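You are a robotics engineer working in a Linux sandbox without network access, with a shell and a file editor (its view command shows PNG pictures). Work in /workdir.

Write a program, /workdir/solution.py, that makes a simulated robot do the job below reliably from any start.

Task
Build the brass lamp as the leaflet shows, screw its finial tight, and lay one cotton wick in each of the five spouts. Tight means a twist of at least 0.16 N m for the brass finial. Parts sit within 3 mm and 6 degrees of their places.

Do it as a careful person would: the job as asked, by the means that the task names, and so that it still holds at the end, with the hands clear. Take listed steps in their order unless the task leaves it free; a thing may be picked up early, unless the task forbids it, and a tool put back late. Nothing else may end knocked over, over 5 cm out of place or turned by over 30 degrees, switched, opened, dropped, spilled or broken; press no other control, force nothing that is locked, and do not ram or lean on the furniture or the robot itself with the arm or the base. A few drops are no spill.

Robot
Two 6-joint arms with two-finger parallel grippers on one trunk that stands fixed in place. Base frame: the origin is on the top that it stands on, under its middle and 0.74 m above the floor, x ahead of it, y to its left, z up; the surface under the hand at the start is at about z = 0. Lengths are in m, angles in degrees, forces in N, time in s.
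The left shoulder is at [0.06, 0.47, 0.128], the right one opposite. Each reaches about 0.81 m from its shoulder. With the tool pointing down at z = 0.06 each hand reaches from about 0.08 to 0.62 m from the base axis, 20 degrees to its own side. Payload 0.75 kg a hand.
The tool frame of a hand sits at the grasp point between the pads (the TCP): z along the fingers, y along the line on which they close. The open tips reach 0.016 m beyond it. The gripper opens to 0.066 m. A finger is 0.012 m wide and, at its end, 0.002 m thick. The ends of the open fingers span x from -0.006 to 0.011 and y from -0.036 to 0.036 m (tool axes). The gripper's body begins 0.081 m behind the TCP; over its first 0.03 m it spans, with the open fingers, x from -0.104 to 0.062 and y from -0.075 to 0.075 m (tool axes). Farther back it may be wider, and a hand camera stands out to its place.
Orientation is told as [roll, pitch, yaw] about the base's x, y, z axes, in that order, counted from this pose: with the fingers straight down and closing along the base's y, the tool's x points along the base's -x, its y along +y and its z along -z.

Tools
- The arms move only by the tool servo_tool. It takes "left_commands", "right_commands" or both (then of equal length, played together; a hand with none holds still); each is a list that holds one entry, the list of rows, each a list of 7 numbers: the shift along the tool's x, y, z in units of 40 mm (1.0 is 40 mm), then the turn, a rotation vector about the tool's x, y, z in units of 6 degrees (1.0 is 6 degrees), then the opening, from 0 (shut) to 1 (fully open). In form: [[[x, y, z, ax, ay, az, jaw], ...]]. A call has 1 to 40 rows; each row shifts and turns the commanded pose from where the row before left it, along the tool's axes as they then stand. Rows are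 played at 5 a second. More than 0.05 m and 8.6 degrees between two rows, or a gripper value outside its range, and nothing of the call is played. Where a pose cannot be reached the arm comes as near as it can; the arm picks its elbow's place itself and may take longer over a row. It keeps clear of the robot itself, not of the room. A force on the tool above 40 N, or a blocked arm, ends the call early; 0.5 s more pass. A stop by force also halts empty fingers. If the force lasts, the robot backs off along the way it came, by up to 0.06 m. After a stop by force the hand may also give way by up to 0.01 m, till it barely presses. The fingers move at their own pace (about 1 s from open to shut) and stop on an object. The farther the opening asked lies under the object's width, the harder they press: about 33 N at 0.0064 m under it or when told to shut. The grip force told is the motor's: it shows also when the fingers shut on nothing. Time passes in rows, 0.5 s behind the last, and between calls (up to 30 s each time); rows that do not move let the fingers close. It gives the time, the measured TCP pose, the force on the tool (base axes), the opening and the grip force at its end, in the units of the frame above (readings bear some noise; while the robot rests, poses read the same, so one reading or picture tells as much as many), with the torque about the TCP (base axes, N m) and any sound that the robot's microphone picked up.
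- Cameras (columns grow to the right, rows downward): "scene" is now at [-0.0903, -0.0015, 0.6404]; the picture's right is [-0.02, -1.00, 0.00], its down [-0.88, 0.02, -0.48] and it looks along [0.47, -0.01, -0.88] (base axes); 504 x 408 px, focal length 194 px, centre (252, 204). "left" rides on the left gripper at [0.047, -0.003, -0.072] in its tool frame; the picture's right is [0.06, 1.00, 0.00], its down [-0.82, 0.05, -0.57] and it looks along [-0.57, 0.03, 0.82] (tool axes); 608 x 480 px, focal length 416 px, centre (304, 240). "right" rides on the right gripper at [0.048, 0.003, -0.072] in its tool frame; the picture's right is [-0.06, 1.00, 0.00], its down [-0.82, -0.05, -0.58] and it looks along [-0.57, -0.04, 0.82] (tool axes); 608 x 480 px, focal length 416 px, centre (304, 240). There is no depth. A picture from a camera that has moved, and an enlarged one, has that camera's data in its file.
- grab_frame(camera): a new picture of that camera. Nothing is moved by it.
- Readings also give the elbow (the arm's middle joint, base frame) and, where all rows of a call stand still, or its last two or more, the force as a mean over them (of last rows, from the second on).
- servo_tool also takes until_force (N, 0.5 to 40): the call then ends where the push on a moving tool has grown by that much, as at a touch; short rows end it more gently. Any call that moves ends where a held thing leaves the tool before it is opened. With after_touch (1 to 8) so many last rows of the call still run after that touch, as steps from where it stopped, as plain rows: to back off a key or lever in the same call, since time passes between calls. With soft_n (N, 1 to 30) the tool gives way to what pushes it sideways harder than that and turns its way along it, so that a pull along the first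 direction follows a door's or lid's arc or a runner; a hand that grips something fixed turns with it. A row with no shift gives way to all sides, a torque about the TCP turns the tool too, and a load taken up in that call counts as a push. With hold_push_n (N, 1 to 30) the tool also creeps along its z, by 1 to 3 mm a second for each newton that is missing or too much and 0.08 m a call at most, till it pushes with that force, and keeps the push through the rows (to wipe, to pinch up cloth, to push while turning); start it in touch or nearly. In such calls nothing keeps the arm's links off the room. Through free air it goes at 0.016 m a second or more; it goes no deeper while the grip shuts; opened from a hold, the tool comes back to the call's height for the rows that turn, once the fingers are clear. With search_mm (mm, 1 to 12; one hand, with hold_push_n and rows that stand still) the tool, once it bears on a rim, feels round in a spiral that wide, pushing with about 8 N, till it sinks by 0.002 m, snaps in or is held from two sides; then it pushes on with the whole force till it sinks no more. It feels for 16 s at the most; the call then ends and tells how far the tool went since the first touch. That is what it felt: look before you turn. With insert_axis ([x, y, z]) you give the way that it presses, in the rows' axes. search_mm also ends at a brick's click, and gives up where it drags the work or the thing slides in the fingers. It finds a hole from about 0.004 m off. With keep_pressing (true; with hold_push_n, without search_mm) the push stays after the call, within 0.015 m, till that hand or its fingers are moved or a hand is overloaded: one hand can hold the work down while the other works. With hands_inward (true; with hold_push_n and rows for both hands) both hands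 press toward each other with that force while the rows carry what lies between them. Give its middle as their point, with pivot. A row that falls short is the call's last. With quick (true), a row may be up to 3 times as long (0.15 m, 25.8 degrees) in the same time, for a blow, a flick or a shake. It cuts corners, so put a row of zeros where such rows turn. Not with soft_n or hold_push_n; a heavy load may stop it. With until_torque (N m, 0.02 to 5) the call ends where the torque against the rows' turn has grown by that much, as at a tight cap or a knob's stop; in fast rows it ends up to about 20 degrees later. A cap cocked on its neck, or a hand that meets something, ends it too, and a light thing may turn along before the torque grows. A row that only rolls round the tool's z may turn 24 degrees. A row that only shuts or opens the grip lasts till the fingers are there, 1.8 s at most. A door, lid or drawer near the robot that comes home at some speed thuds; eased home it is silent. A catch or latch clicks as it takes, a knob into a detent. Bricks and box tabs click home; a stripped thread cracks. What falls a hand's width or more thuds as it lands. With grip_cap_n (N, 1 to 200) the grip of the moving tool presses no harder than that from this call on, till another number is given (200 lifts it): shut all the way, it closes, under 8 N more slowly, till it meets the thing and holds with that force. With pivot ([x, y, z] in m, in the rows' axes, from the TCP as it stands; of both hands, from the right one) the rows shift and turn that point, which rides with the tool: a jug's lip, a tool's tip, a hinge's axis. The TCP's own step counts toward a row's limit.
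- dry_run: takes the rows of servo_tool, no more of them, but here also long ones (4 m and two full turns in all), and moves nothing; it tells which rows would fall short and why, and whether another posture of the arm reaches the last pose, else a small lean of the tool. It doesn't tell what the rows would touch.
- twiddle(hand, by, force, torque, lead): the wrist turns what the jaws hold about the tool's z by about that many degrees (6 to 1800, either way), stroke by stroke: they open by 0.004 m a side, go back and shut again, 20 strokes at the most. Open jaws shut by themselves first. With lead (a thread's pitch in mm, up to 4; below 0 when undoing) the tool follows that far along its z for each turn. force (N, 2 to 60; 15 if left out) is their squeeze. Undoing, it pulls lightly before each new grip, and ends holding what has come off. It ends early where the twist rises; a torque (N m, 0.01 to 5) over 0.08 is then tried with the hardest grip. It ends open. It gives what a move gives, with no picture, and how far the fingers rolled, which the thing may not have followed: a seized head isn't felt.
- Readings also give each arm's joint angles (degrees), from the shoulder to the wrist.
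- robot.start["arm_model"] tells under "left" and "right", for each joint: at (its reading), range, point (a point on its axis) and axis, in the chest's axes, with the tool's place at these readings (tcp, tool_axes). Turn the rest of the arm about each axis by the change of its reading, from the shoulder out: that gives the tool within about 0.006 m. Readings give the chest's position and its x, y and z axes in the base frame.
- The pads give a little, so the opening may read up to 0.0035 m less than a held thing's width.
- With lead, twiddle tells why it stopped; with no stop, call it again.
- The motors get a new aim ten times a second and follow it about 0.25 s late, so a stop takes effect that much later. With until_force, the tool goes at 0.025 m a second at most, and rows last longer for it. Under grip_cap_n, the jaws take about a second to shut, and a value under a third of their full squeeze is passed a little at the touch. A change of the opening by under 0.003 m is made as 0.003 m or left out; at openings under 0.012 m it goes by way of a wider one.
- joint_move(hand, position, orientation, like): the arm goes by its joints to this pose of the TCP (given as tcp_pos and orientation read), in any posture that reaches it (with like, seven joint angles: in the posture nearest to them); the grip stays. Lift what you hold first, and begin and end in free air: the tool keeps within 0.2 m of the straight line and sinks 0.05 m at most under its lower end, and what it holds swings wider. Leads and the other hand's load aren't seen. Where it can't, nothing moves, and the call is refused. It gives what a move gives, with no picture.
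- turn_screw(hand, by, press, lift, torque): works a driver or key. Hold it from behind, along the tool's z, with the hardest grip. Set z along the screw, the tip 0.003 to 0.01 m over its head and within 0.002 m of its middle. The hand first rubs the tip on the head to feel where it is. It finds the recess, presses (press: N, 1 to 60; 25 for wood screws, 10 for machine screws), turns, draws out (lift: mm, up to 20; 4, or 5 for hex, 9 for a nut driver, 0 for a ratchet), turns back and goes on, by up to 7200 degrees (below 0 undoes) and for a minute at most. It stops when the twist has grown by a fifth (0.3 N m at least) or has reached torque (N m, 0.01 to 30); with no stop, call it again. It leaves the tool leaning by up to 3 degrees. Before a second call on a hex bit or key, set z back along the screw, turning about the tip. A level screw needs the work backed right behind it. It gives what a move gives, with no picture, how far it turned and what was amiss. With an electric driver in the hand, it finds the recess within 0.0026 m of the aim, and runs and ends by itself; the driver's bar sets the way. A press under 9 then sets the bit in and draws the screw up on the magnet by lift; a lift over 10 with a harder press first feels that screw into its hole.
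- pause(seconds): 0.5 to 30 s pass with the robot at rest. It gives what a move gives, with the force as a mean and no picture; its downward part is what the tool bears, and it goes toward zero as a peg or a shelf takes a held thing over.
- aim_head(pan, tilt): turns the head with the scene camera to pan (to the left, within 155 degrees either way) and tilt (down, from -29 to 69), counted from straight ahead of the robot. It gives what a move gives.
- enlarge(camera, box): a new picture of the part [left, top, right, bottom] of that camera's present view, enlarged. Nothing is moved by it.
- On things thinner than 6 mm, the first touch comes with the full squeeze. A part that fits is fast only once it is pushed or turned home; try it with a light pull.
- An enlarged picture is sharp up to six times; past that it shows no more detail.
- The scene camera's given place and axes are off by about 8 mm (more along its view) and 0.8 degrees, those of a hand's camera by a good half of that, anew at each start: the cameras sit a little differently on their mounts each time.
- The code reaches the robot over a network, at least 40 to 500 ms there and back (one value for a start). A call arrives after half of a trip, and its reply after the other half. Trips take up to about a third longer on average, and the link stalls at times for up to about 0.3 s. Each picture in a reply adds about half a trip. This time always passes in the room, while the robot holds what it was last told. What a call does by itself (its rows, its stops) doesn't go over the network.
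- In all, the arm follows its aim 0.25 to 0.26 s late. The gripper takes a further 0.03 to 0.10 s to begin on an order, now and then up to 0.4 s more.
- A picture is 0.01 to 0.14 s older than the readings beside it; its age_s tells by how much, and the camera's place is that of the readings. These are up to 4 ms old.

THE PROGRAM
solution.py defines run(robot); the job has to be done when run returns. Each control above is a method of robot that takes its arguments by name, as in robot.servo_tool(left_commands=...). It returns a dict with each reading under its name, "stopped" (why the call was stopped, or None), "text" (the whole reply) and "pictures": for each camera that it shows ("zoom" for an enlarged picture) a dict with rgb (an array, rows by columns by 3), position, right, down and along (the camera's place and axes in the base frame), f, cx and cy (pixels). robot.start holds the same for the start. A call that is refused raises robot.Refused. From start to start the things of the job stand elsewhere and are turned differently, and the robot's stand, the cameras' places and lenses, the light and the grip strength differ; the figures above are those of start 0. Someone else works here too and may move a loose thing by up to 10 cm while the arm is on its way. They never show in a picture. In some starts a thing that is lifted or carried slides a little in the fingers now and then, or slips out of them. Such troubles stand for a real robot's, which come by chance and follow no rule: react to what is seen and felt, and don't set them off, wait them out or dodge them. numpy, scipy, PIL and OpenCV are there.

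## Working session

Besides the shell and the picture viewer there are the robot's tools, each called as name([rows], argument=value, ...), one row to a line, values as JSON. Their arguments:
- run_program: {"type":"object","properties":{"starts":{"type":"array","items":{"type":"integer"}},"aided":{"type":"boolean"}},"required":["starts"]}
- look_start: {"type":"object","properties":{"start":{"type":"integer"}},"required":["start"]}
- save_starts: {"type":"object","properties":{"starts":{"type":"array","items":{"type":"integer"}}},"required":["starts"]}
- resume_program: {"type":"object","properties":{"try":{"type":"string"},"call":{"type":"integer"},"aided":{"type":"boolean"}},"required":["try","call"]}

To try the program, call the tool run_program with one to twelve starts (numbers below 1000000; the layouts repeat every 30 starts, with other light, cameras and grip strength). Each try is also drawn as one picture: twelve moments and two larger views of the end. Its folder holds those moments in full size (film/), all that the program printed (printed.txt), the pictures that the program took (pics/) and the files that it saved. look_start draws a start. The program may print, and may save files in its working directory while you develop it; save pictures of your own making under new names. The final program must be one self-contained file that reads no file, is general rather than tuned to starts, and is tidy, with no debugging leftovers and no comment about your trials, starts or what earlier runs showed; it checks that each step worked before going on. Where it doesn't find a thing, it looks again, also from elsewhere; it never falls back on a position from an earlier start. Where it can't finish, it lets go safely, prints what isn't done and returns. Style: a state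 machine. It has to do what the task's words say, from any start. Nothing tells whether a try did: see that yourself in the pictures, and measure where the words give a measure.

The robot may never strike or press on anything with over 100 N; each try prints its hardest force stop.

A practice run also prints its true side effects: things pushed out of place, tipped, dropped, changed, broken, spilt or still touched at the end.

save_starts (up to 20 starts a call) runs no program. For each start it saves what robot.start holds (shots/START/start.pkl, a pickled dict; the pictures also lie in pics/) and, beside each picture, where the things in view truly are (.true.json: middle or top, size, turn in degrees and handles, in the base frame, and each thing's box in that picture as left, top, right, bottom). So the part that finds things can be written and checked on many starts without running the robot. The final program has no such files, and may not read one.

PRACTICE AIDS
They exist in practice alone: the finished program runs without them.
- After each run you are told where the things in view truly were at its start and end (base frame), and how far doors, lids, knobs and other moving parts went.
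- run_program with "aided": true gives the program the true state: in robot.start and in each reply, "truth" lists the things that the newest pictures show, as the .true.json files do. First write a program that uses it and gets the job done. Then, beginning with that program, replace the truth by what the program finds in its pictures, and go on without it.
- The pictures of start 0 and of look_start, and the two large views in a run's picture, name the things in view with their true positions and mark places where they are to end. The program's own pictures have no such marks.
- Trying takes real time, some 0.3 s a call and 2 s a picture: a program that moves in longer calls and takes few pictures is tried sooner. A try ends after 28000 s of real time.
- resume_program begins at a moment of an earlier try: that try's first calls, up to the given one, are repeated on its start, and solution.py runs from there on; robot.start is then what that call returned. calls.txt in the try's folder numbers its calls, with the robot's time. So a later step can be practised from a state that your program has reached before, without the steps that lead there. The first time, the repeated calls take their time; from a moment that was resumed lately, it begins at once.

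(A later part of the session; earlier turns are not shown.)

run_program(starts=[90,91,94,96,99,100,102,103,104,105,109,112])

```text
start 90: the program ran to its end; ended at 1241 s after 519 calls; force stops 0; side effects: none; picture: runs/029_start90/film.png
truly, at the start (base frame, m): brass lamp foot middle [0.227, -0.022, 0.12], turned 90.0 degrees; brass bell piece middle [0.276, 0.232, 0.028], turned -77.0 degrees; brass large collar middle [0.131, 0.104, 0.018], turned 103.0 degrees; brass vase piece middle [0.304, 0.157, 0.035], turned -146.0 degrees; brass small collar middle [0.112, 0.203, 0.018], turned 90.0 degrees; brass stem bead middle [0.175, 0.256, 0.022], turned -62.0 degrees; brass flared piece middle [0.219, 0.123, 0.025], turned 122.0 degrees; brass top sleeve middle [0.129, -0.064, 0.021], turned 33.0 degrees; brass oil dish middle [0.255, -0.206, 0.025], turned -80.0 degrees; cotton wick middle [0.117, -0.127, 0.023], turned 0.0 degrees; cotton wick middle [0.117, -0.232, 0.023], turned 0.0 degrees; cotton wick middle [0.117, -0.267, 0.023], turned 0.0 degrees; brass finial middle [0.081, 0.006, 0.024], turned -174.0 degrees; brass lamp leaflet middle [0.469, -0.001, 0.133], turned -93.0 degrees; red work board middle [0.202, -0.022, 0.01], turned -90.0 degrees; orange t-shirt middle [0.48, -0.451, 0.036], its own corners (two of the hem, then the upper outer ends) [[0.559, -0.447, 0.005], [0.487, -0.455, 0.005], [0.431, -0.353, 0.005], [0.535, -0.528, 0.005]], the middle of its top edge [0.396, -0.428, 0.009], 20% lying open
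truly, at the end (base frame, m): brass lamp foot middle [0.227, -0.018, 0.12], turned 89.0 degrees; brass bell piece middle [0.227, -0.018, 0.06], turned -86.0 degrees; brass large collar middle [0.227, -0.018, 0.081], turned 75.0 degrees; brass vase piece middle [0.227, -0.018, 0.109], turned 167.0 degrees; brass small collar middle [0.227, -0.017, 0.137], turned 134.0 degrees; brass stem bead middle [0.227, -0.018, 0.153], turned -138.0 degrees; brass top sleeve middle [0.227, -0.018, 0.209], turned 14.0 degrees; brass oil dish middle [0.23, -0.023, 0.2], turned -57.0 degrees; cotton wick middle [0.23, 0.028, 0.208], turned -92.0 degrees; cotton wick middle [0.271, -0.006, 0.208], turned 15.0 degrees; cotton wick middle [0.184, -0.002, 0.208], turned -20.0 degrees; cotton wick middle [0.253, -0.056, 0.208], turned -57.0 degrees; cotton wick middle [0.198, -0.056, 0.208], turned -129.0 degrees; brass finial middle [0.227, -0.018, 0.249], turned 86.0 degrees; orange t-shirt middle [0.48, -0.451, 0.036], its own corners (two of the hem, then the upper outer ends) [[0.559, -0.447, 0.005], [0.487, -0.455, 0.005], [0.431, -0.353, 0.005], [0.535, -0.528, 0.005]], the middle of its top edge [0.396, -0.428, 0.009], 20% lying open; laundry tub middle [0.483, -0.442, 0.035], turned -90.0 degrees
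Setback: the bell piece isn't seen where it was
Setback: the left arm was stopped: stopped in row 6 (left hand): the held thing left the tool; the commanded pose is now the measured one
The lamp is built.

start 91: the program ran to its end; ended at 918 s after 462 calls; force stops 0; side effects: none; picture: runs/029_start91/film.png
truly, at the start (base frame, m): brass lamp foot middle [0.277, 0.078, 0.12], turned 90.0 degrees; brass bell piece middle [0.337, 0.351, 0.028], turned -149.0 degrees; brass large collar middle [0.104, 0.136, 0.014], turned -22.0 degrees; brass vase piece middle [0.315, 0.184, 0.035], turned 23.0 degrees; brass small collar middle [0.132, 0.298, 0.018], turned 165.0 degrees; brass stem bead middle [0.198, 0.318, 0.022], turned 24.0 degrees; brass flared piece middle [0.096, 0.049, 0.013], turned 139.0 degrees; brass top sleeve middle [0.155, 0.046, 0.021], turned 10.0 degrees; brass oil dish middle [0.305, -0.106, 0.025], turned -80.0 degrees; cotton wick middle [0.167, -0.027, 0.023], turned 0.0 degrees; cotton wick middle [0.167, -0.062, 0.023], turned 0.0 degrees; cotton wick middle [0.167, -0.097, 0.023], turned 0.0 degrees; cotton wick middle [0.167, -0.132, 0.023], turned 0.0 degrees; cotton wick middle [0.167, -0.167, 0.023], turned 0.0 degrees; brass finial middle [0.26, 0.229, 0.024], turned 106.0 degrees; red work board middle [0.252, 0.078, 0.01], turned -90.0 degrees
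truly, at the end (base frame, m): brass lamp foot middle [0.277, 0.078, 0.12], turned 90.0 degrees; brass bell piece middle [0.277, 0.078, 0.06], turned 164.0 degrees; brass large collar middle [0.277, 0.078, 0.081], turned 31.0 degrees; brass vase piece middle [0.277, 0.078, 0.109], turned -2.0 degrees; brass small collar middle [0.277, 0.077, 0.137], turned 93.0 degrees; brass top sleeve middle [0.277, 0.078, 0.209], turned 36.0 degrees; brass oil dish middle [0.282, 0.077, 0.2], turned -15.0 degrees; cotton wick middle [0.303, 0.115, 0.208], turned 57.0 degrees; cotton wick middle [0.25, 0.114, 0.208], turned -51.0 degrees; cotton wick middle [0.322, 0.067, 0.208], turned -15.0 degrees; cotton wick middle [0.235, 0.063, 0.208], turned 22.0 degrees; cotton wick middle [0.282, 0.034, 0.208], turned -88.0 degrees; brass finial middle [0.277, 0.078, 0.249], turned 61.0 degrees; orange t-shirt middle [0.53, -0.351, 0.036], its own corners (two of the hem, then the upper outer ends) [[0.609, -0.347, 0.005], [0.537, -0.355, 0.005], [0.481, -0.253, 0.005], [0.585, -0.428, 0.005]], the middle of its top edge [0.446, -0.328, 0.009], 20% lying open; laundry tub middle [0.533, -0.342, 0.035], turned -90.0 degrees; shallow tiffin tin middle [0.282, -0.622, 0.023], turned 90.0 degrees
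Setback: the left arm was stopped: stopped in row 5 (left hand): the held thing left the tool; the commanded pose is now the measured one
The large collar lies otherwise than planned for.
The lamp is built.

start 94: the program ran to its end; ended at 866 s after 452 calls; force stops 0; side effects: none; picture: runs/029_start94/film.png
truly, at the start (base frame, m): brass lamp foot middle [0.277, 0.078, 0.12], turned 90.0 degrees; brass bell piece middle [0.337, 0.303, 0.028], turned 90.0 degrees; brass large collar middle [0.128, 0.204, 0.018], turned 45.0 degrees; brass vase piece middle [0.373, 0.208, 0.035], turned 90.0 degrees; brass small collar middle [0.235, 0.3, 0.018], turned 160.0 degrees; brass stem bead middle [0.164, 0.352, 0.022], turned -172.0 degrees; brass flared piece middle [0.252, 0.216, 0.025], turned 90.0 degrees; brass top sleeve middle [0.097, 0.038, 0.009], turned -165.0 degrees; brass oil dish middle [0.305, -0.107, 0.025], turned -80.0 degrees; cotton wick middle [0.167, -0.027, 0.023], turned 0.0 degrees; cotton wick middle [0.167, -0.062, 0.023], turned 0.0 degrees; cotton wick middle [0.167, -0.097, 0.023], turned 0.0 degrees; cotton wick middle [0.167, -0.132, 0.023], turned 0.0 degrees; cotton wick middle [0.167, -0.167, 0.023], turned 0.0 degrees; brass finial middle [0.095, 0.153, 0.015], turned 75.0 degrees; red work board middle [0.252, 0.078, 0.01], turned -90.0 degrees
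truly, at the end (base frame, m): brass lamp foot middle [0.278, 0.078, 0.12], turned 90.0 degrees; brass bell piece middle [0.278, 0.078, 0.06], turned 61.0 degrees; brass large collar middle [0.277, 0.078, 0.081], turned 35.0 degrees; brass vase piece middle [0.278, 0.078, 0.109], turned 69.0 degrees; brass oil dish middle [0.282, 0.077, 0.2], turned -25.0 degrees; cotton wick middle [0.31, 0.11, 0.208], turned 48.0 degrees; cotton wick middle [0.257, 0.12, 0.208], turned -61.0 degrees; cotton wick middle [0.32, 0.061, 0.208], turned -28.0 degrees; cotton wick middle [0.234, 0.072, 0.208], turned 11.0 degrees; cotton wick middle [0.272, 0.033, 0.208], turned -97.0 degrees; brass finial middle [0.278, 0.078, 0.249], turned -41.0 degrees; orange t-shirt middle [0.53, -0.351, 0.036], its own corners (two of the hem, then the upper outer ends) [[0.609, -0.347, 0.005], [0.537, -0.355, 0.005], [0.481, -0.253, 0.005], [0.585, -0.428, 0.005]], the middle of its top edge [0.446, -0.328, 0.009], 20% lying open; laundry tub middle [0.533, -0.342, 0.035], turned -90.0 degrees; brass lamp leaflet middle [0.516, 0.166, 0.133], turned -87.0 degrees; shallow tiffin tin middle [0.282, -0.622, 0.023], turned 90.0 degrees; light switch rocker middle [0.635, 0.37, 0.553], turned to 7.0 degrees (shut -7.0, open 7.0)
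truly, parts that move: light switch rocker turns from -7 (shut) to 7 (open) degrees: 7 at the start, 7 to 7 on the way, 7 at the end
Setback: the bell piece isn't seen where it was
The finial lies otherwise than planned for.
The lamp is built.

start 96: the program ran to its end; ended at 806 s after 444 calls; force stops 0; side effects: none; picture: runs/029_start96/film.png
truly, at the start (base frame, m): brass lamp foot middle [0.277, 0.078, 0.12], turned 90.0 degrees; brass bell piece middle [0.31, 0.326, 0.028], turned -103.0 degrees; brass large collar middle [0.153, 0.146, 0.018], turned -88.0 degrees; brass vase piece middle [0.37, 0.224, 0.035], turned -25.0 degrees; brass small collar middle [0.18, 0.229, 0.018], turned -21.0 degrees; brass stem bead middle [0.122, 0.329, 0.022], turned 103.0 degrees; brass flared piece middle [0.252, 0.216, 0.025], turned 90.0 degrees; brass top sleeve middle [0.097, 0.18, 0.009], turned 126.0 degrees; brass oil dish middle [0.305, -0.106, 0.025], turned -80.0 degrees; cotton wick middle [0.167, -0.027, 0.023], turned 0.0 degrees; cotton wick middle [0.167, -0.062, 0.023], turned 0.0 degrees; cotton wick middle [0.167, -0.097, 0.023], turned 0.0 degrees; cotton wick middle [0.167, -0.132, 0.023], turned 0.0 degrees; cotton wick middle [0.167, -0.167, 0.023], turned 0.0 degrees; brass finial middle [0.165, 0.023, 0.024], turned -153.0 degrees; brass lamp leaflet middle [0.53, 0.066, 0.133], turned -90.0 degrees
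truly, at the end (base frame, m): brass lamp foot middle [0.277, 0.078, 0.12], turned 90.0 degrees; brass bell piece middle [0.277, 0.078, 0.06], turned -122.0 degrees; brass large collar middle [0.277, 0.079, 0.081], turned -69.0 degrees; brass vase piece middle [0.277, 0.078, 0.109], turned -57.0 degrees; brass top sleeve middle [0.277, 0.079, 0.209], turned 143.0 degrees; brass oil dish middle [0.281, 0.076, 0.2], turned -26.0 degrees; cotton wick middle [0.309, 0.111, 0.208], turned 46.0 degrees; cotton wick middle [0.256, 0.119, 0.208], turned -62.0 degrees; cotton wick middle [0.318, 0.059, 0.208], turned -26.0 degrees; cotton wick middle [0.232, 0.071, 0.208], turned 10.0 degrees; cotton wick middle [0.271, 0.034, 0.208], turned 82.0 degrees; brass finial middle [0.277, 0.078, 0.249], turned -150.0 degrees; orange t-shirt middle [0.53, -0.351, 0.036], its own corners (two of the hem, then the upper outer ends) [[0.609, -0.347, 0.005], [0.537, -0.355, 0.005], [0.481, -0.253, 0.005], [0.585, -0.428, 0.005]], the middle of its top edge [0.446, -0.328, 0.009], 20% lying open; laundry tub middle [0.533, -0.342, 0.035], turned -90.0 degrees; brass lamp leaflet middle [0.53, 0.066, 0.133], turned -90.0 degrees
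The lamp is built.

start 99: the program ran to its end; ended at 911 s after 480 calls; force stops 0; side effects: none; picture: runs/029_start99/film.png
truly, at the start (base frame, m): brass lamp foot middle [0.315, -0.039, 0.12], turned -93.0 degrees; brass bell piece middle [0.365, 0.209, 0.028], turned -147.0 degrees; brass large collar middle [0.168, 0.107, 0.018], turned 47.0 degrees; brass vase piece middle [0.373, 0.131, 0.035], turned 11.0 degrees; brass small collar middle [0.2, 0.241, 0.018], turned -97.0 degrees; brass stem bead middle [0.267, 0.171, 0.022], turned 54.0 degrees; brass flared piece middle [0.302, 0.116, 0.025], turned 90.0 degrees; brass top sleeve middle [0.174, 0.042, 0.021], turned -160.0 degrees; brass oil dish middle [0.355, -0.207, 0.025], turned -80.0 degrees; cotton wick middle [0.217, -0.127, 0.023], turned 0.0 degrees; cotton wick middle [0.217, -0.162, 0.023], turned 0.0 degrees; cotton wick middle [0.217, -0.197, 0.023], turned 0.0 degrees; cotton wick middle [0.217, -0.232, 0.023], turned 0.0 degrees; cotton wick middle [0.217, -0.267, 0.023], turned 0.0 degrees; brass finial middle [0.191, -0.074, 0.024], turned 166.0 degrees; red work board middle [0.302, -0.022, 0.01], turned -90.0 degrees
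truly, at the end (base frame, m): brass lamp foot middle [0.315, -0.039, 0.12], turned -93.0 degrees; brass bell piece middle [0.315, -0.04, 0.06], turned -179.0 degrees; brass large collar middle [0.315, -0.039, 0.081], turned 47.0 degrees; brass vase piece middle [0.314, -0.039, 0.109], turned -82.0 degrees; brass small collar middle [0.314, -0.039, 0.137], turned 180.0 degrees; brass stem bead middle [0.315, -0.04, 0.153], turned 18.0 degrees; brass flared piece middle [0.315, -0.039, 0.175], turned 5.0 degrees; brass top sleeve middle [0.315, -0.04, 0.209], turned 146.0 degrees; brass oil dish middle [0.318, -0.042, 0.2], turned -48.0 degrees; cotton wick middle [0.312, 0.007, 0.208], turned -83.0 degrees; cotton wick middle [0.357, -0.02, 0.208], turned -156.0 degrees; cotton wick middle [0.27, -0.027, 0.208], turned -11.0 degrees; cotton wick middle [0.345, -0.071, 0.208], turned -48.0 degrees; cotton wick middle [0.293, -0.078, 0.208], turned 60.0 degrees; brass finial middle [0.315, -0.039, 0.249], turned 36.0 degrees; orange t-shirt middle [0.58, -0.451, 0.036], its own corners (two of the hem, then the upper outer ends) [[0.659, -0.447, 0.005], [0.587, -0.455, 0.005], [0.531, -0.353, 0.005], [0.635, -0.528, 0.005]], the middle of its top edge [0.496, -0.428, 0.009], 20% lying open
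Setback: the left arm was stopped: stopped in row 11 (left hand): the held thing left the tool; the commanded pose is now the measured one
The lamp is built.

start 100: the program ran to its end; ended at 896 s after 479 calls; force stops 0; side effects: none; picture: runs/029_start100/film.png
truly, at the start (base frame, m): brass lamp foot middle [0.312, 0.091, 0.12], turned 169.0 degrees; brass bell piece middle [0.424, 0.352, 0.028], turned 139.0 degrees; brass large collar middle [0.213, 0.227, 0.018], turned 90.0 degrees; brass vase piece middle [0.419, 0.192, 0.035], turned -91.0 degrees; brass small collar middle [0.188, 0.29, 0.018], turned 179.0 degrees; brass stem bead middle [0.274, 0.351, 0.022], turned -125.0 degrees; brass flared piece middle [0.337, 0.207, 0.025], turned 19.0 degrees; brass top sleeve middle [0.199, 0.142, 0.021], turned 30.0 degrees; brass oil dish middle [0.357, -0.097, 0.025], turned -80.0 degrees; brass finial middle [0.138, 0.204, 0.012], turned -17.0 degrees; red work board middle [0.304, 0.087, 0.01], turned -90.0 degrees; brass lamp leaflet middle [0.562, 0.082, 0.133], turned -88.0 degrees
truly, at the end (base frame, m): brass lamp foot middle [0.312, 0.09, 0.12], turned 169.0 degrees; brass bell piece middle [0.311, 0.09, 0.06], turned 106.0 degrees; brass large collar middle [0.312, 0.091, 0.081], turned 113.0 degrees; brass vase piece middle [0.311, 0.091, 0.109], turned -107.0 degrees; brass small collar middle [0.311, 0.09, 0.137], turned 164.0 degrees; brass top sleeve middle [0.311, 0.09, 0.209], turned 41.0 degrees; brass oil dish middle [0.314, 0.087, 0.2], turned -47.0 degrees; cotton wick middle [0.305, 0.135, 0.208], turned 96.0 degrees; cotton wick middle [0.352, 0.109, 0.208], turned 25.0 degrees; cotton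 wick middle [0.266, 0.099, 0.208], turned -11.0 degrees; cotton wick middle [0.343, 0.058, 0.208], turned -47.0 degrees; cotton wick middle [0.291, 0.05, 0.208], turned 60.0 degrees; brass finial middle [0.312, 0.09, 0.249], turned 42.0 degrees; orange t-shirt middle [0.58, -0.351, 0.036], its own corners (two of the hem, then the upper outer ends) [[0.659, -0.347, 0.005], [0.587, -0.355, 0.005], [0.531, -0.253, 0.005], [0.635, -0.428, 0.005]], the middle of its top edge [0.496, -0.328, 0.009], 20% lying open; shallow tiffin tin middle [0.332, -0.622, 0.023], turned 90.0 degrees; laundry tub middle [0.583, -0.342, 0.035], turned -90.0 degrees
The lamp is built.

start 102: the program ran to its end; ended at 858 s after 491 calls; force stops 0; side effects: none; picture: runs/029_start102/film.png
truly, at the start (base frame, m): brass lamp foot middle [0.327, 0.028, 0.12], turned 90.0 degrees; brass bell piece middle [0.386, 0.23, 0.028], turned 45.0 degrees; brass large collar middle [0.212, 0.168, 0.018], turned 90.0 degrees; brass vase piece middle [0.419, 0.145, 0.035], turned 92.0 degrees; brass small collar middle [0.182, 0.284, 0.018], turned -34.0 degrees; brass stem bead middle [0.252, 0.228, 0.022], turned 31.0 degrees; brass flared piece middle [0.188, 0.006, 0.025], turned -45.0 degrees; brass top sleeve middle [0.167, 0.085, 0.021], turned 70.0 degrees; brass oil dish middle [0.355, -0.157, 0.025], turned -80.0 degrees; cotton wick middle [0.217, -0.112, 0.023], turned 0.0 degrees; cotton wick middle [0.217, -0.147, 0.023], turned 0.0 degrees; cotton wick middle [0.217, -0.182, 0.023], turned 0.0 degrees; cotton wick middle [0.217, -0.217, 0.023], turned 0.0 degrees; brass finial middle [0.312, 0.129, 0.024], turned -155.0 degrees; red work board middle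 [0.302, 0.028, 0.01], turned -90.0 degrees; brass lamp leaflet middle [0.568, 0.044, 0.133], turned -92.0 degrees
truly, at the end (base frame, m): brass lamp foot middle [0.327, 0.027, 0.12], turned 90.0 degrees; brass bell piece middle [0.327, 0.027, 0.06], turned 16.0 degrees; brass large collar middle [0.327, 0.027, 0.081], turned 93.0 degrees; brass vase piece middle [0.327, 0.027, 0.109], turned 64.0 degrees; brass small collar middle [0.327, 0.027, 0.137], turned 6.0 degrees; brass top sleeve middle [0.327, 0.028, 0.209], turned 139.0 degrees; brass oil dish middle [0.328, 0.023, 0.2], turned -80.0 degrees; cotton wick middle [0.347, 0.068, 0.208], turned -116.0 degrees; cotton wick middle [0.372, 0.022, 0.208], turned -7.0 degrees; cotton wick middle [0.293, 0.06, 0.208], turned 135.0 degrees; cotton wick middle [0.336, -0.019, 0.208], turned 100.0 degrees; cotton wick middle [0.287, 0.007, 0.208], turned 28.0 degrees; brass finial middle [0.327, 0.027, 0.249], turned 108.0 degrees; orange t-shirt middle [0.58, -0.401, 0.036], its own corners (two of the hem, then the upper outer ends) [[0.659, -0.397, 0.005], [0.587, -0.405, 0.005], [0.531, -0.303, 0.005], [0.635, -0.478, 0.005]], the middle of its top edge [0.496, -0.378, 0.009], 20% lying open; laundry tub middle [0.583, -0.392, 0.035], turned -90.0 degrees; shallow tiffin tin middle [0.332, -0.672, 0.023], turned 90.0 degrees
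truly, parts that move: light switch rocker turns from -7 (shut) to 7 (open) degrees: 7 at the start, 7 to 7 on the way, 7 at the end
Setback: the top sleeve isn't in the fingers as it should be
The lamp is built.

start 103: the program ran to its end; ended at 1187 s after 674 calls; force stops 0; side effects: none; picture: runs/029_start103/film.png
truly, at the start (base frame, m): brass lamp foot middle [0.327, 0.028, 0.12], turned 90.0 degrees; brass bell piece middle [0.388, 0.3, 0.028], turned 125.0 degrees; brass large collar middle [0.18, 0.163, 0.018], turned -108.0 degrees; brass vase piece middle [0.395, 0.144, 0.035], turned 34.0 degrees; brass small collar middle [0.214, 0.279, 0.018], turned 87.0 degrees; brass stem bead middle [0.302, 0.253, 0.022], turned 90.0 degrees; brass flared piece middle [0.302, 0.166, 0.025], turned 90.0 degrees; brass top sleeve middle [0.139, 0.075, 0.011], turned -94.0 degrees; brass oil dish middle [0.355, -0.156, 0.025], turned -80.0 degrees; cotton wick middle [0.217, -0.077, 0.023], turned 0.0 degrees; cotton wick middle [0.217, -0.112, 0.023], turned 0.0 degrees; cotton wick middle [0.217, -0.147, 0.023], turned 0.0 degrees; cotton wick middle [0.217, -0.182, 0.023], turned 0.0 degrees; cotton wick middle [0.217, -0.217, 0.023], turned 0.0 degrees; brass finial middle [0.2, 0.017, 0.024], turned 153.0 degrees; red work board middle [0.302, 0.028, 0.01], turned -90.0 degrees
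truly, at the end (base frame, m): brass lamp foot middle [0.323, 0.033, 0.12], turned 85.0 degrees; brass bell piece middle [0.323, 0.033, 0.06], turned 74.0 degrees; brass large collar middle [0.323, 0.033, 0.081], turned -143.0 degrees; brass vase piece middle [0.324, 0.034, 0.109], turned 12.0 degrees; brass small collar middle [0.324, 0.033, 0.137], turned 41.0 degrees; brass top sleeve middle [0.323, 0.033, 0.209], turned -122.0 degrees; brass oil dish middle [0.324, 0.028, 0.2], turned -85.0 degrees; cotton wick middle [0.346, 0.071, 0.208], turned -121.0 degrees; cotton wick middle [0.372, 0.023, 0.208], turned -12.0 degrees; cotton wick middle [0.295, 0.066, 0.208], turned 131.0 degrees; cotton wick middle [0.328, -0.013, 0.208], turned 95.0 degrees; cotton wick middle [0.284, 0.016, 0.208], turned 23.0 degrees; brass finial middle [0.323, 0.033, 0.249], turned 98.0 degrees; orange t-shirt middle [0.58, -0.401, 0.036], its own corners (two of the hem, then the upper outer ends) [[0.659, -0.396, 0.005], [0.587, -0.405, 0.005], [0.531, -0.303, 0.005], [0.635, -0.478, 0.005]], the middle of its top edge [0.496, -0.378, 0.009], 20% lying open; laundry tub middle [0.583, -0.392, 0.035], turned -90.0 degrees; shallow tiffin tin middle [0.332, -0.672, 0.023], turned 90.0 degrees
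truly, parts that move: light switch rocker turns from -7 (shut) to 7 (open) degrees: 7 at the start, 7 to 7 on the way, 7 at the end
Setback: the large collar isn't seen where it was
Setback: the fingers don't get round the wick
Not done: 1 of the spouts have no wick in place.

start 104: the program ran to its end; ended at 843 s after 447 calls; force stops 0; side effects: none; picture: runs/029_start104/film.png
truly, at the start (base frame, m): brass lamp foot middle [0.31, 0.106, 0.12], turned -176.0 degrees; brass bell piece middle [0.413, 0.287, 0.028], turned -166.0 degrees; brass large collar middle [0.15, 0.132, 0.013], turned -4.0 degrees; brass vase piece middle [0.387, 0.213, 0.035], turned 90.0 degrees; brass small collar middle [0.179, 0.241, 0.018], turned 81.0 degrees; brass stem bead middle [0.302, 0.34, 0.022], turned -4.0 degrees; brass flared piece middle [0.302, 0.216, 0.025], turned 90.0 degrees; brass top sleeve middle [0.178, 0.02, 0.021], turned 47.0 degrees; brass oil dish middle [0.355, -0.106, 0.025], turned -80.0 degrees; cotton wick middle [0.217, -0.027, 0.023], turned 0.0 degrees; cotton wick middle [0.217, -0.062, 0.023], turned 0.0 degrees; cotton wick middle [0.217, -0.097, 0.023], turned 0.0 degrees; cotton wick middle [0.217, -0.132, 0.023], turned 0.0 degrees; cotton wick middle [0.217, -0.167, 0.023], turned 0.0 degrees; brass finial middle [0.207, 0.143, 0.043], turned 90.0 degrees; red work board middle [0.302, 0.078, 0.01], turned -90.0 degrees
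truly, at the end (base frame, m): brass lamp foot middle [0.309, 0.106, 0.12], turned -177.0 degrees; brass bell piece middle [0.309, 0.106, 0.06], turned 175.0 degrees; brass large collar middle [0.309, 0.107, 0.081], turned 41.0 degrees; brass vase piece middle [0.31, 0.106, 0.109], turned 69.0 degrees; brass small collar middle [0.309, 0.106, 0.137], turned 97.0 degrees; brass top sleeve middle [0.309, 0.106, 0.209], turned 67.0 degrees; brass oil dish middle [0.314, 0.106, 0.2], turned 4.0 degrees; cotton wick middle [0.321, 0.15, 0.208], turned 76.0 degrees; cotton wick middle [0.354, 0.108, 0.208], turned 4.0 degrees; cotton wick middle [0.27, 0.129, 0.208], turned -32.0 degrees; cotton wick middle [0.327, 0.064, 0.208], turned -68.0 degrees; cotton wick middle [0.276, 0.076, 0.208], turned 40.0 degrees; brass finial middle [0.309, 0.106, 0.249], turned 105.0 degrees; orange t-shirt middle [0.58, -0.351, 0.036], its own corners (two of the hem, then the upper outer ends) [[0.659, -0.346, 0.005], [0.587, -0.355, 0.005], [0.531, -0.253, 0.005], [0.635, -0.428, 0.005]], the middle of its top edge [0.496, -0.328, 0.009], 20% lying open; shallow tiffin tin middle [0.332, -0.622, 0.023], turned 90.0 degrees; laundry tub middle [0.583, -0.342, 0.035], turned -90.0 degrees
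The large collar lies otherwise than planned for.
Setback: the left arm was stopped: stopped in row 5 (left hand): the held thing left the tool; the commanded pose is now the measured one
The lamp is built.

start 105: the program ran to its end; ended at 1197 s after 525 calls; force stops 0; side effects: none; picture: runs/029_start105/film.png
truly, at the start (base frame, m): brass lamp foot middle [0.377, -0.022, 0.12], turned 90.0 degrees; brass bell piece middle [0.326, 0.246, 0.028], turned -91.0 degrees; brass large collar middle [0.198, 0.111, 0.013], turned -85.0 degrees; brass vase piece middle [0.465, 0.09, 0.035], turned -65.0 degrees; brass small collar middle [0.253, 0.258, 0.018], turned -106.0 degrees; brass stem bead middle [0.379, 0.171, 0.022], turned -15.0 degrees; brass flared piece middle [0.392, 0.112, 0.025], turned -64.0 degrees; brass top sleeve middle [0.163, -0.006, 0.009], turned 47.0 degrees; brass oil dish middle [0.402, -0.172, 0.025], turned 177.0 degrees; cotton wick middle [0.267, -0.127, 0.023], turned 0.0 degrees; cotton wick middle [0.267, -0.162, 0.023], turned 0.0 degrees; cotton wick middle [0.267, -0.197, 0.023], turned 0.0 degrees; cotton wick middle [0.267, -0.232, 0.023], turned 0.0 degrees; cotton wick middle [0.267, -0.267, 0.023], turned 0.0 degrees; brass finial middle [0.232, -0.077, 0.024], turned 8.0 degrees; red work board middle [0.352, -0.022, 0.01], turned -90.0 degrees
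truly, at the end (base frame, m): brass lamp foot middle [0.375, -0.025, 0.12], turned 89.0 degrees; brass bell piece middle [0.374, -0.025, 0.06], turned -152.0 degrees; brass large collar middle [0.375, -0.025, 0.081], turned -25.0 degrees; brass vase piece middle [0.375, -0.024, 0.109], turned -87.0 degrees; brass small collar middle [0.375, -0.025, 0.137], turned -176.0 degrees; brass top sleeve middle [0.374, -0.024, 0.209], turned 25.0 degrees; brass oil dish middle [0.371, -0.026, 0.2], turned -155.0 degrees; cotton wick middle [0.396, 0.013, 0.208], turned -119.0 degrees; cotton wick middle [0.421, -0.034, 0.208], turned 170.0 degrees; cotton wick middle [0.344, 0.009, 0.208], turned -47.0 degrees; cotton wick middle [0.379, -0.071, 0.208], turned 98.0 degrees; cotton wick middle [0.333, -0.045, 0.208], turned 26.0 degrees; brass finial middle [0.375, -0.025, 0.249], turned -105.0 degrees; orange t-shirt middle [0.63, -0.451, 0.036], its own corners (two of the hem, then the upper outer ends) [[0.709, -0.447, 0.005], [0.637, -0.455, 0.005], [0.581, -0.353, 0.005], [0.685, -0.528, 0.005]], the middle of its top edge [0.546, -0.428, 0.009], 20% lying open; laundry tub middle [0.633, -0.442, 0.035], turned -90.0 degrees; shallow tiffin tin middle [0.382, -0.722, 0.023], turned 90.0 degrees
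The large collar lies otherwise than planned for.
The lamp is built.

start 109: the program ran to its end; ended at 1238 s after 568 calls; force stops 0; side effects: none; picture: runs/029_start109/film.png
truly, at the start (base frame, m): brass lamp foot middle [0.377, -0.022, 0.12], turned 90.0 degrees; brass bell piece middle [0.463, 0.247, 0.028], turned -154.0 degrees; brass large collar middle [0.223, 0.127, 0.018], turned 19.0 degrees; brass vase piece middle [0.475, 0.081, 0.035], turned 78.0 degrees; brass small collar middle [0.26, 0.249, 0.018], turned -101.0 degrees; brass stem bead middle [0.34, 0.238, 0.022], turned 9.0 degrees; brass flared piece middle [0.334, 0.114, 0.025], turned 66.0 degrees; brass top sleeve middle [0.214, 0.002, 0.021], turned -144.0 degrees; brass oil dish middle [0.405, -0.207, 0.025], turned -80.0 degrees; cotton wick middle [0.267, -0.197, 0.023], turned 0.0 degrees; cotton wick middle [0.267, -0.232, 0.023], turned 0.0 degrees; cotton wick middle [0.267, -0.267, 0.023], turned 0.0 degrees; brass finial middle [0.234, -0.05, 0.024], turned -19.0 degrees; red work board middle [0.352, -0.022, 0.01], turned -90.0 degrees; brass lamp leaflet middle [0.623, -0.049, 0.133], turned -87.0 degrees
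truly, at the end (base frame, m): brass lamp foot middle [0.377, -0.023, 0.12], turned 90.0 degrees; brass bell piece middle [0.377, -0.023, 0.06], turned 162.0 degrees; brass large collar middle [0.377, -0.024, 0.081], turned -37.0 degrees; brass vase piece middle [0.377, -0.023, 0.109], turned 47.0 degrees; brass small collar middle [0.376, -0.024, 0.137], turned -46.0 degrees; brass top sleeve middle [0.377, -0.024, 0.209], turned -110.0 degrees; brass oil dish middle [0.377, -0.028, 0.2], turned -79.0 degrees; cotton wick middle [0.394, 0.018, 0.208], turned -115.0 degrees; cotton wick middle [0.424, -0.029, 0.208], turned -7.0 degrees; cotton wick middle [0.343, 0.006, 0.208], turned 136.0 degrees; cotton wick middle [0.384, -0.068, 0.208], turned 101.0 degrees; cotton wick middle [0.336, -0.046, 0.208], turned 29.0 degrees; brass finial middle [0.377, -0.023, 0.249], turned 144.0 degrees; orange t-shirt middle [0.63, -0.451, 0.036], its own corners (two of the hem, then the upper outer ends) [[0.709, -0.447, 0.005], [0.637, -0.455, 0.005], [0.581, -0.353, 0.005], [0.685, -0.528, 0.005]], the middle of its top edge [0.546, -0.428, 0.009], 20% lying open; laundry tub middle [0.633, -0.442, 0.035], turned -90.0 degrees; shallow tiffin tin middle [0.382, -0.722, 0.023], turned 90.0 degrees
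The lamp is built.

start 112: the program ran to its end; ended at 649 s after 313 calls; force stops 0; side effects: none; picture: runs/029_start112/film.png
truly, at the start (base frame, m): brass lamp foot middle [0.329, 0.103, 0.12], turned 95.0 degrees; brass bell piece middle [0.413, 0.356, 0.028], turned 177.0 degrees; brass large collar middle [0.257, 0.217, 0.018], turned 90.0 degrees; brass vase piece middle [0.438, 0.257, 0.035], turned 26.0 degrees; brass small collar middle [0.274, 0.355, 0.018], turned -111.0 degrees; brass stem bead middle [0.334, 0.329, 0.022], turned -46.0 degrees; brass flared piece middle [0.347, 0.216, 0.025], turned 90.0 degrees; brass top sleeve middle [0.173, -0.017, 0.009], turned -121.0 degrees; brass oil dish middle [0.401, -0.107, 0.025], turned -80.0 degrees; cotton wick middle [0.263, -0.027, 0.023], turned 0.0 degrees; cotton wick middle [0.263, -0.062, 0.023], turned 0.0 degrees; cotton wick middle [0.263, -0.097, 0.023], turned 0.0 degrees; cotton wick middle [0.263, -0.132, 0.023], turned 0.0 degrees; cotton wick middle [0.263, -0.167, 0.023], turned 0.0 degrees; brass finial middle [0.192, 0.117, 0.015], turned -76.0 degrees; red work board middle [0.348, 0.078, 0.01], turned -90.0 degrees
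truly, at the end (base frame, m): 
Setback: the left arm was stopped: stopped in row 5 (left hand): the held thing left the tool; the commanded pose is now the measured one
Setback: the left arm was stopped: stopped in row 6 (left hand): the held thing left the tool; the commanded pose is now the measured one
Setback: the top sleeve is nowhere to be seen
Setback: the top sleeve is nowhere to be seen
Not done: the top sleeve isn't on the lamp; the finial isn't on the lamp; the finial wasn't felt to be tight; 5 of the spouts have no wick in place.
```

```bash
cd /workdir; cp solution.py dev/final_029.py; tail -75 runs/029_start112/calls.txt | cut -c1-170; ls runs/029_start112/pics | tail -50 | tr '\n' ' '
```

```text
239 507.4 s servo_tool
240 509.3 s servo_tool
241 511.1 s servo_tool
242 514.4 s servo_tool
243 516.1 s servo_tool
244 518.0 s servo_tool
245 519.5 s servo_tool
246 521.3 s servo_tool
247 521.7 s enlarge
248 531.1 s servo_tool
249 539.5 s servo_tool
250 539.9 s enlarge
251 542.2 s servo_tool
252 544.1 s servo_tool
253 545.6 s servo_tool
254 547.5 s servo_tool
255 547.8 s enlarge
256 551.9 s servo_tool
257 553.3 s pause
258 554.4 s joint_move
259 555.8 s servo_tool
260 557.2 s pause
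261 562.4 s servo_tool
262 562.8 s enlarge
263 563.4 s enlarge
264 563.9 s enlarge
265 567.5 s servo_tool
266 567.9 s grab_frame
267 570.3 s servo_tool
268 570.7 s grab_frame
269 573.1 s servo_tool
270 573.5 s grab_frame
271 577.5 s servo_tool
272 577.9 s grab_frame
273 581.9 s servo_tool
274 582.3 s grab_frame
275 584.9 s servo_tool
276 588.0 s servo_tool
277 588.4 s grab_frame
278 590.8 s servo_tool
279 591.2 s grab_frame
280 593.8 s servo_tool
281 594.2 s grab_frame
282 597.6 s servo_tool
283 598.0 s grab_frame
284 601.4 s servo_tool
285 602.7 s pause
286 604.1 s pause
287 605.4 s servo_tool
288 605.8 s enlarge
289 606.4 s enlarge
290 606.9 s enlarge
291 610.5 s servo_tool
292 610.9 s grab_frame
293 613.2 s servo_tool
294 613.6 s grab_frame
295 616.0 s servo_tool
296 616.4 s grab_frame
297 620.6 s servo_tool
298 621.0 s grab_frame
299 625.0 s servo_tool
300 625.4 s grab_frame
301 628.0 s servo_tool
302 631.1 s servo_tool
303 631.5 s grab_frame
304 633.9 s servo_tool
305 634.2 s grab_frame
306 636.8 s servo_tool
307 637.2 s grab_frame
308 640.6 s servo_tool
309 641.0 s grab_frame
310 644.4 s servo_tool
311 645.8 s pause
312 647.1 s pause
313 648.4 s servo_tool
297_zoom.json 297_zoom.png 304_zoom.json 304_zoom.png 305_zoom.json 305_zoom.png 306_zoom.json 306_zoom.png 308_left.json 308_left.png 311_left.json 311_left.png 313_left.json 313_left.png 315_left.json 315_left.png 317_left.json 317_left.png 320_right.json 320_right.png 322_right.json 322_right.png 324_right.json 324_right.png 326_right.json 326_right.png 332_zoom.json 332_zoom.png 333_zoom.json 333_zoom.png 334_zoom.json 334_zoom.png 336_left.json 336_left.png 338_left.json 338_left.png 340_left.json 340_left.png 342_left.json 342_left.png 344_left.json 344_left.png 347_right.json 347_right.png 350_right.json 350_right.png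 352_right.json 352_right.png 354_right.json 354_right.png 
```

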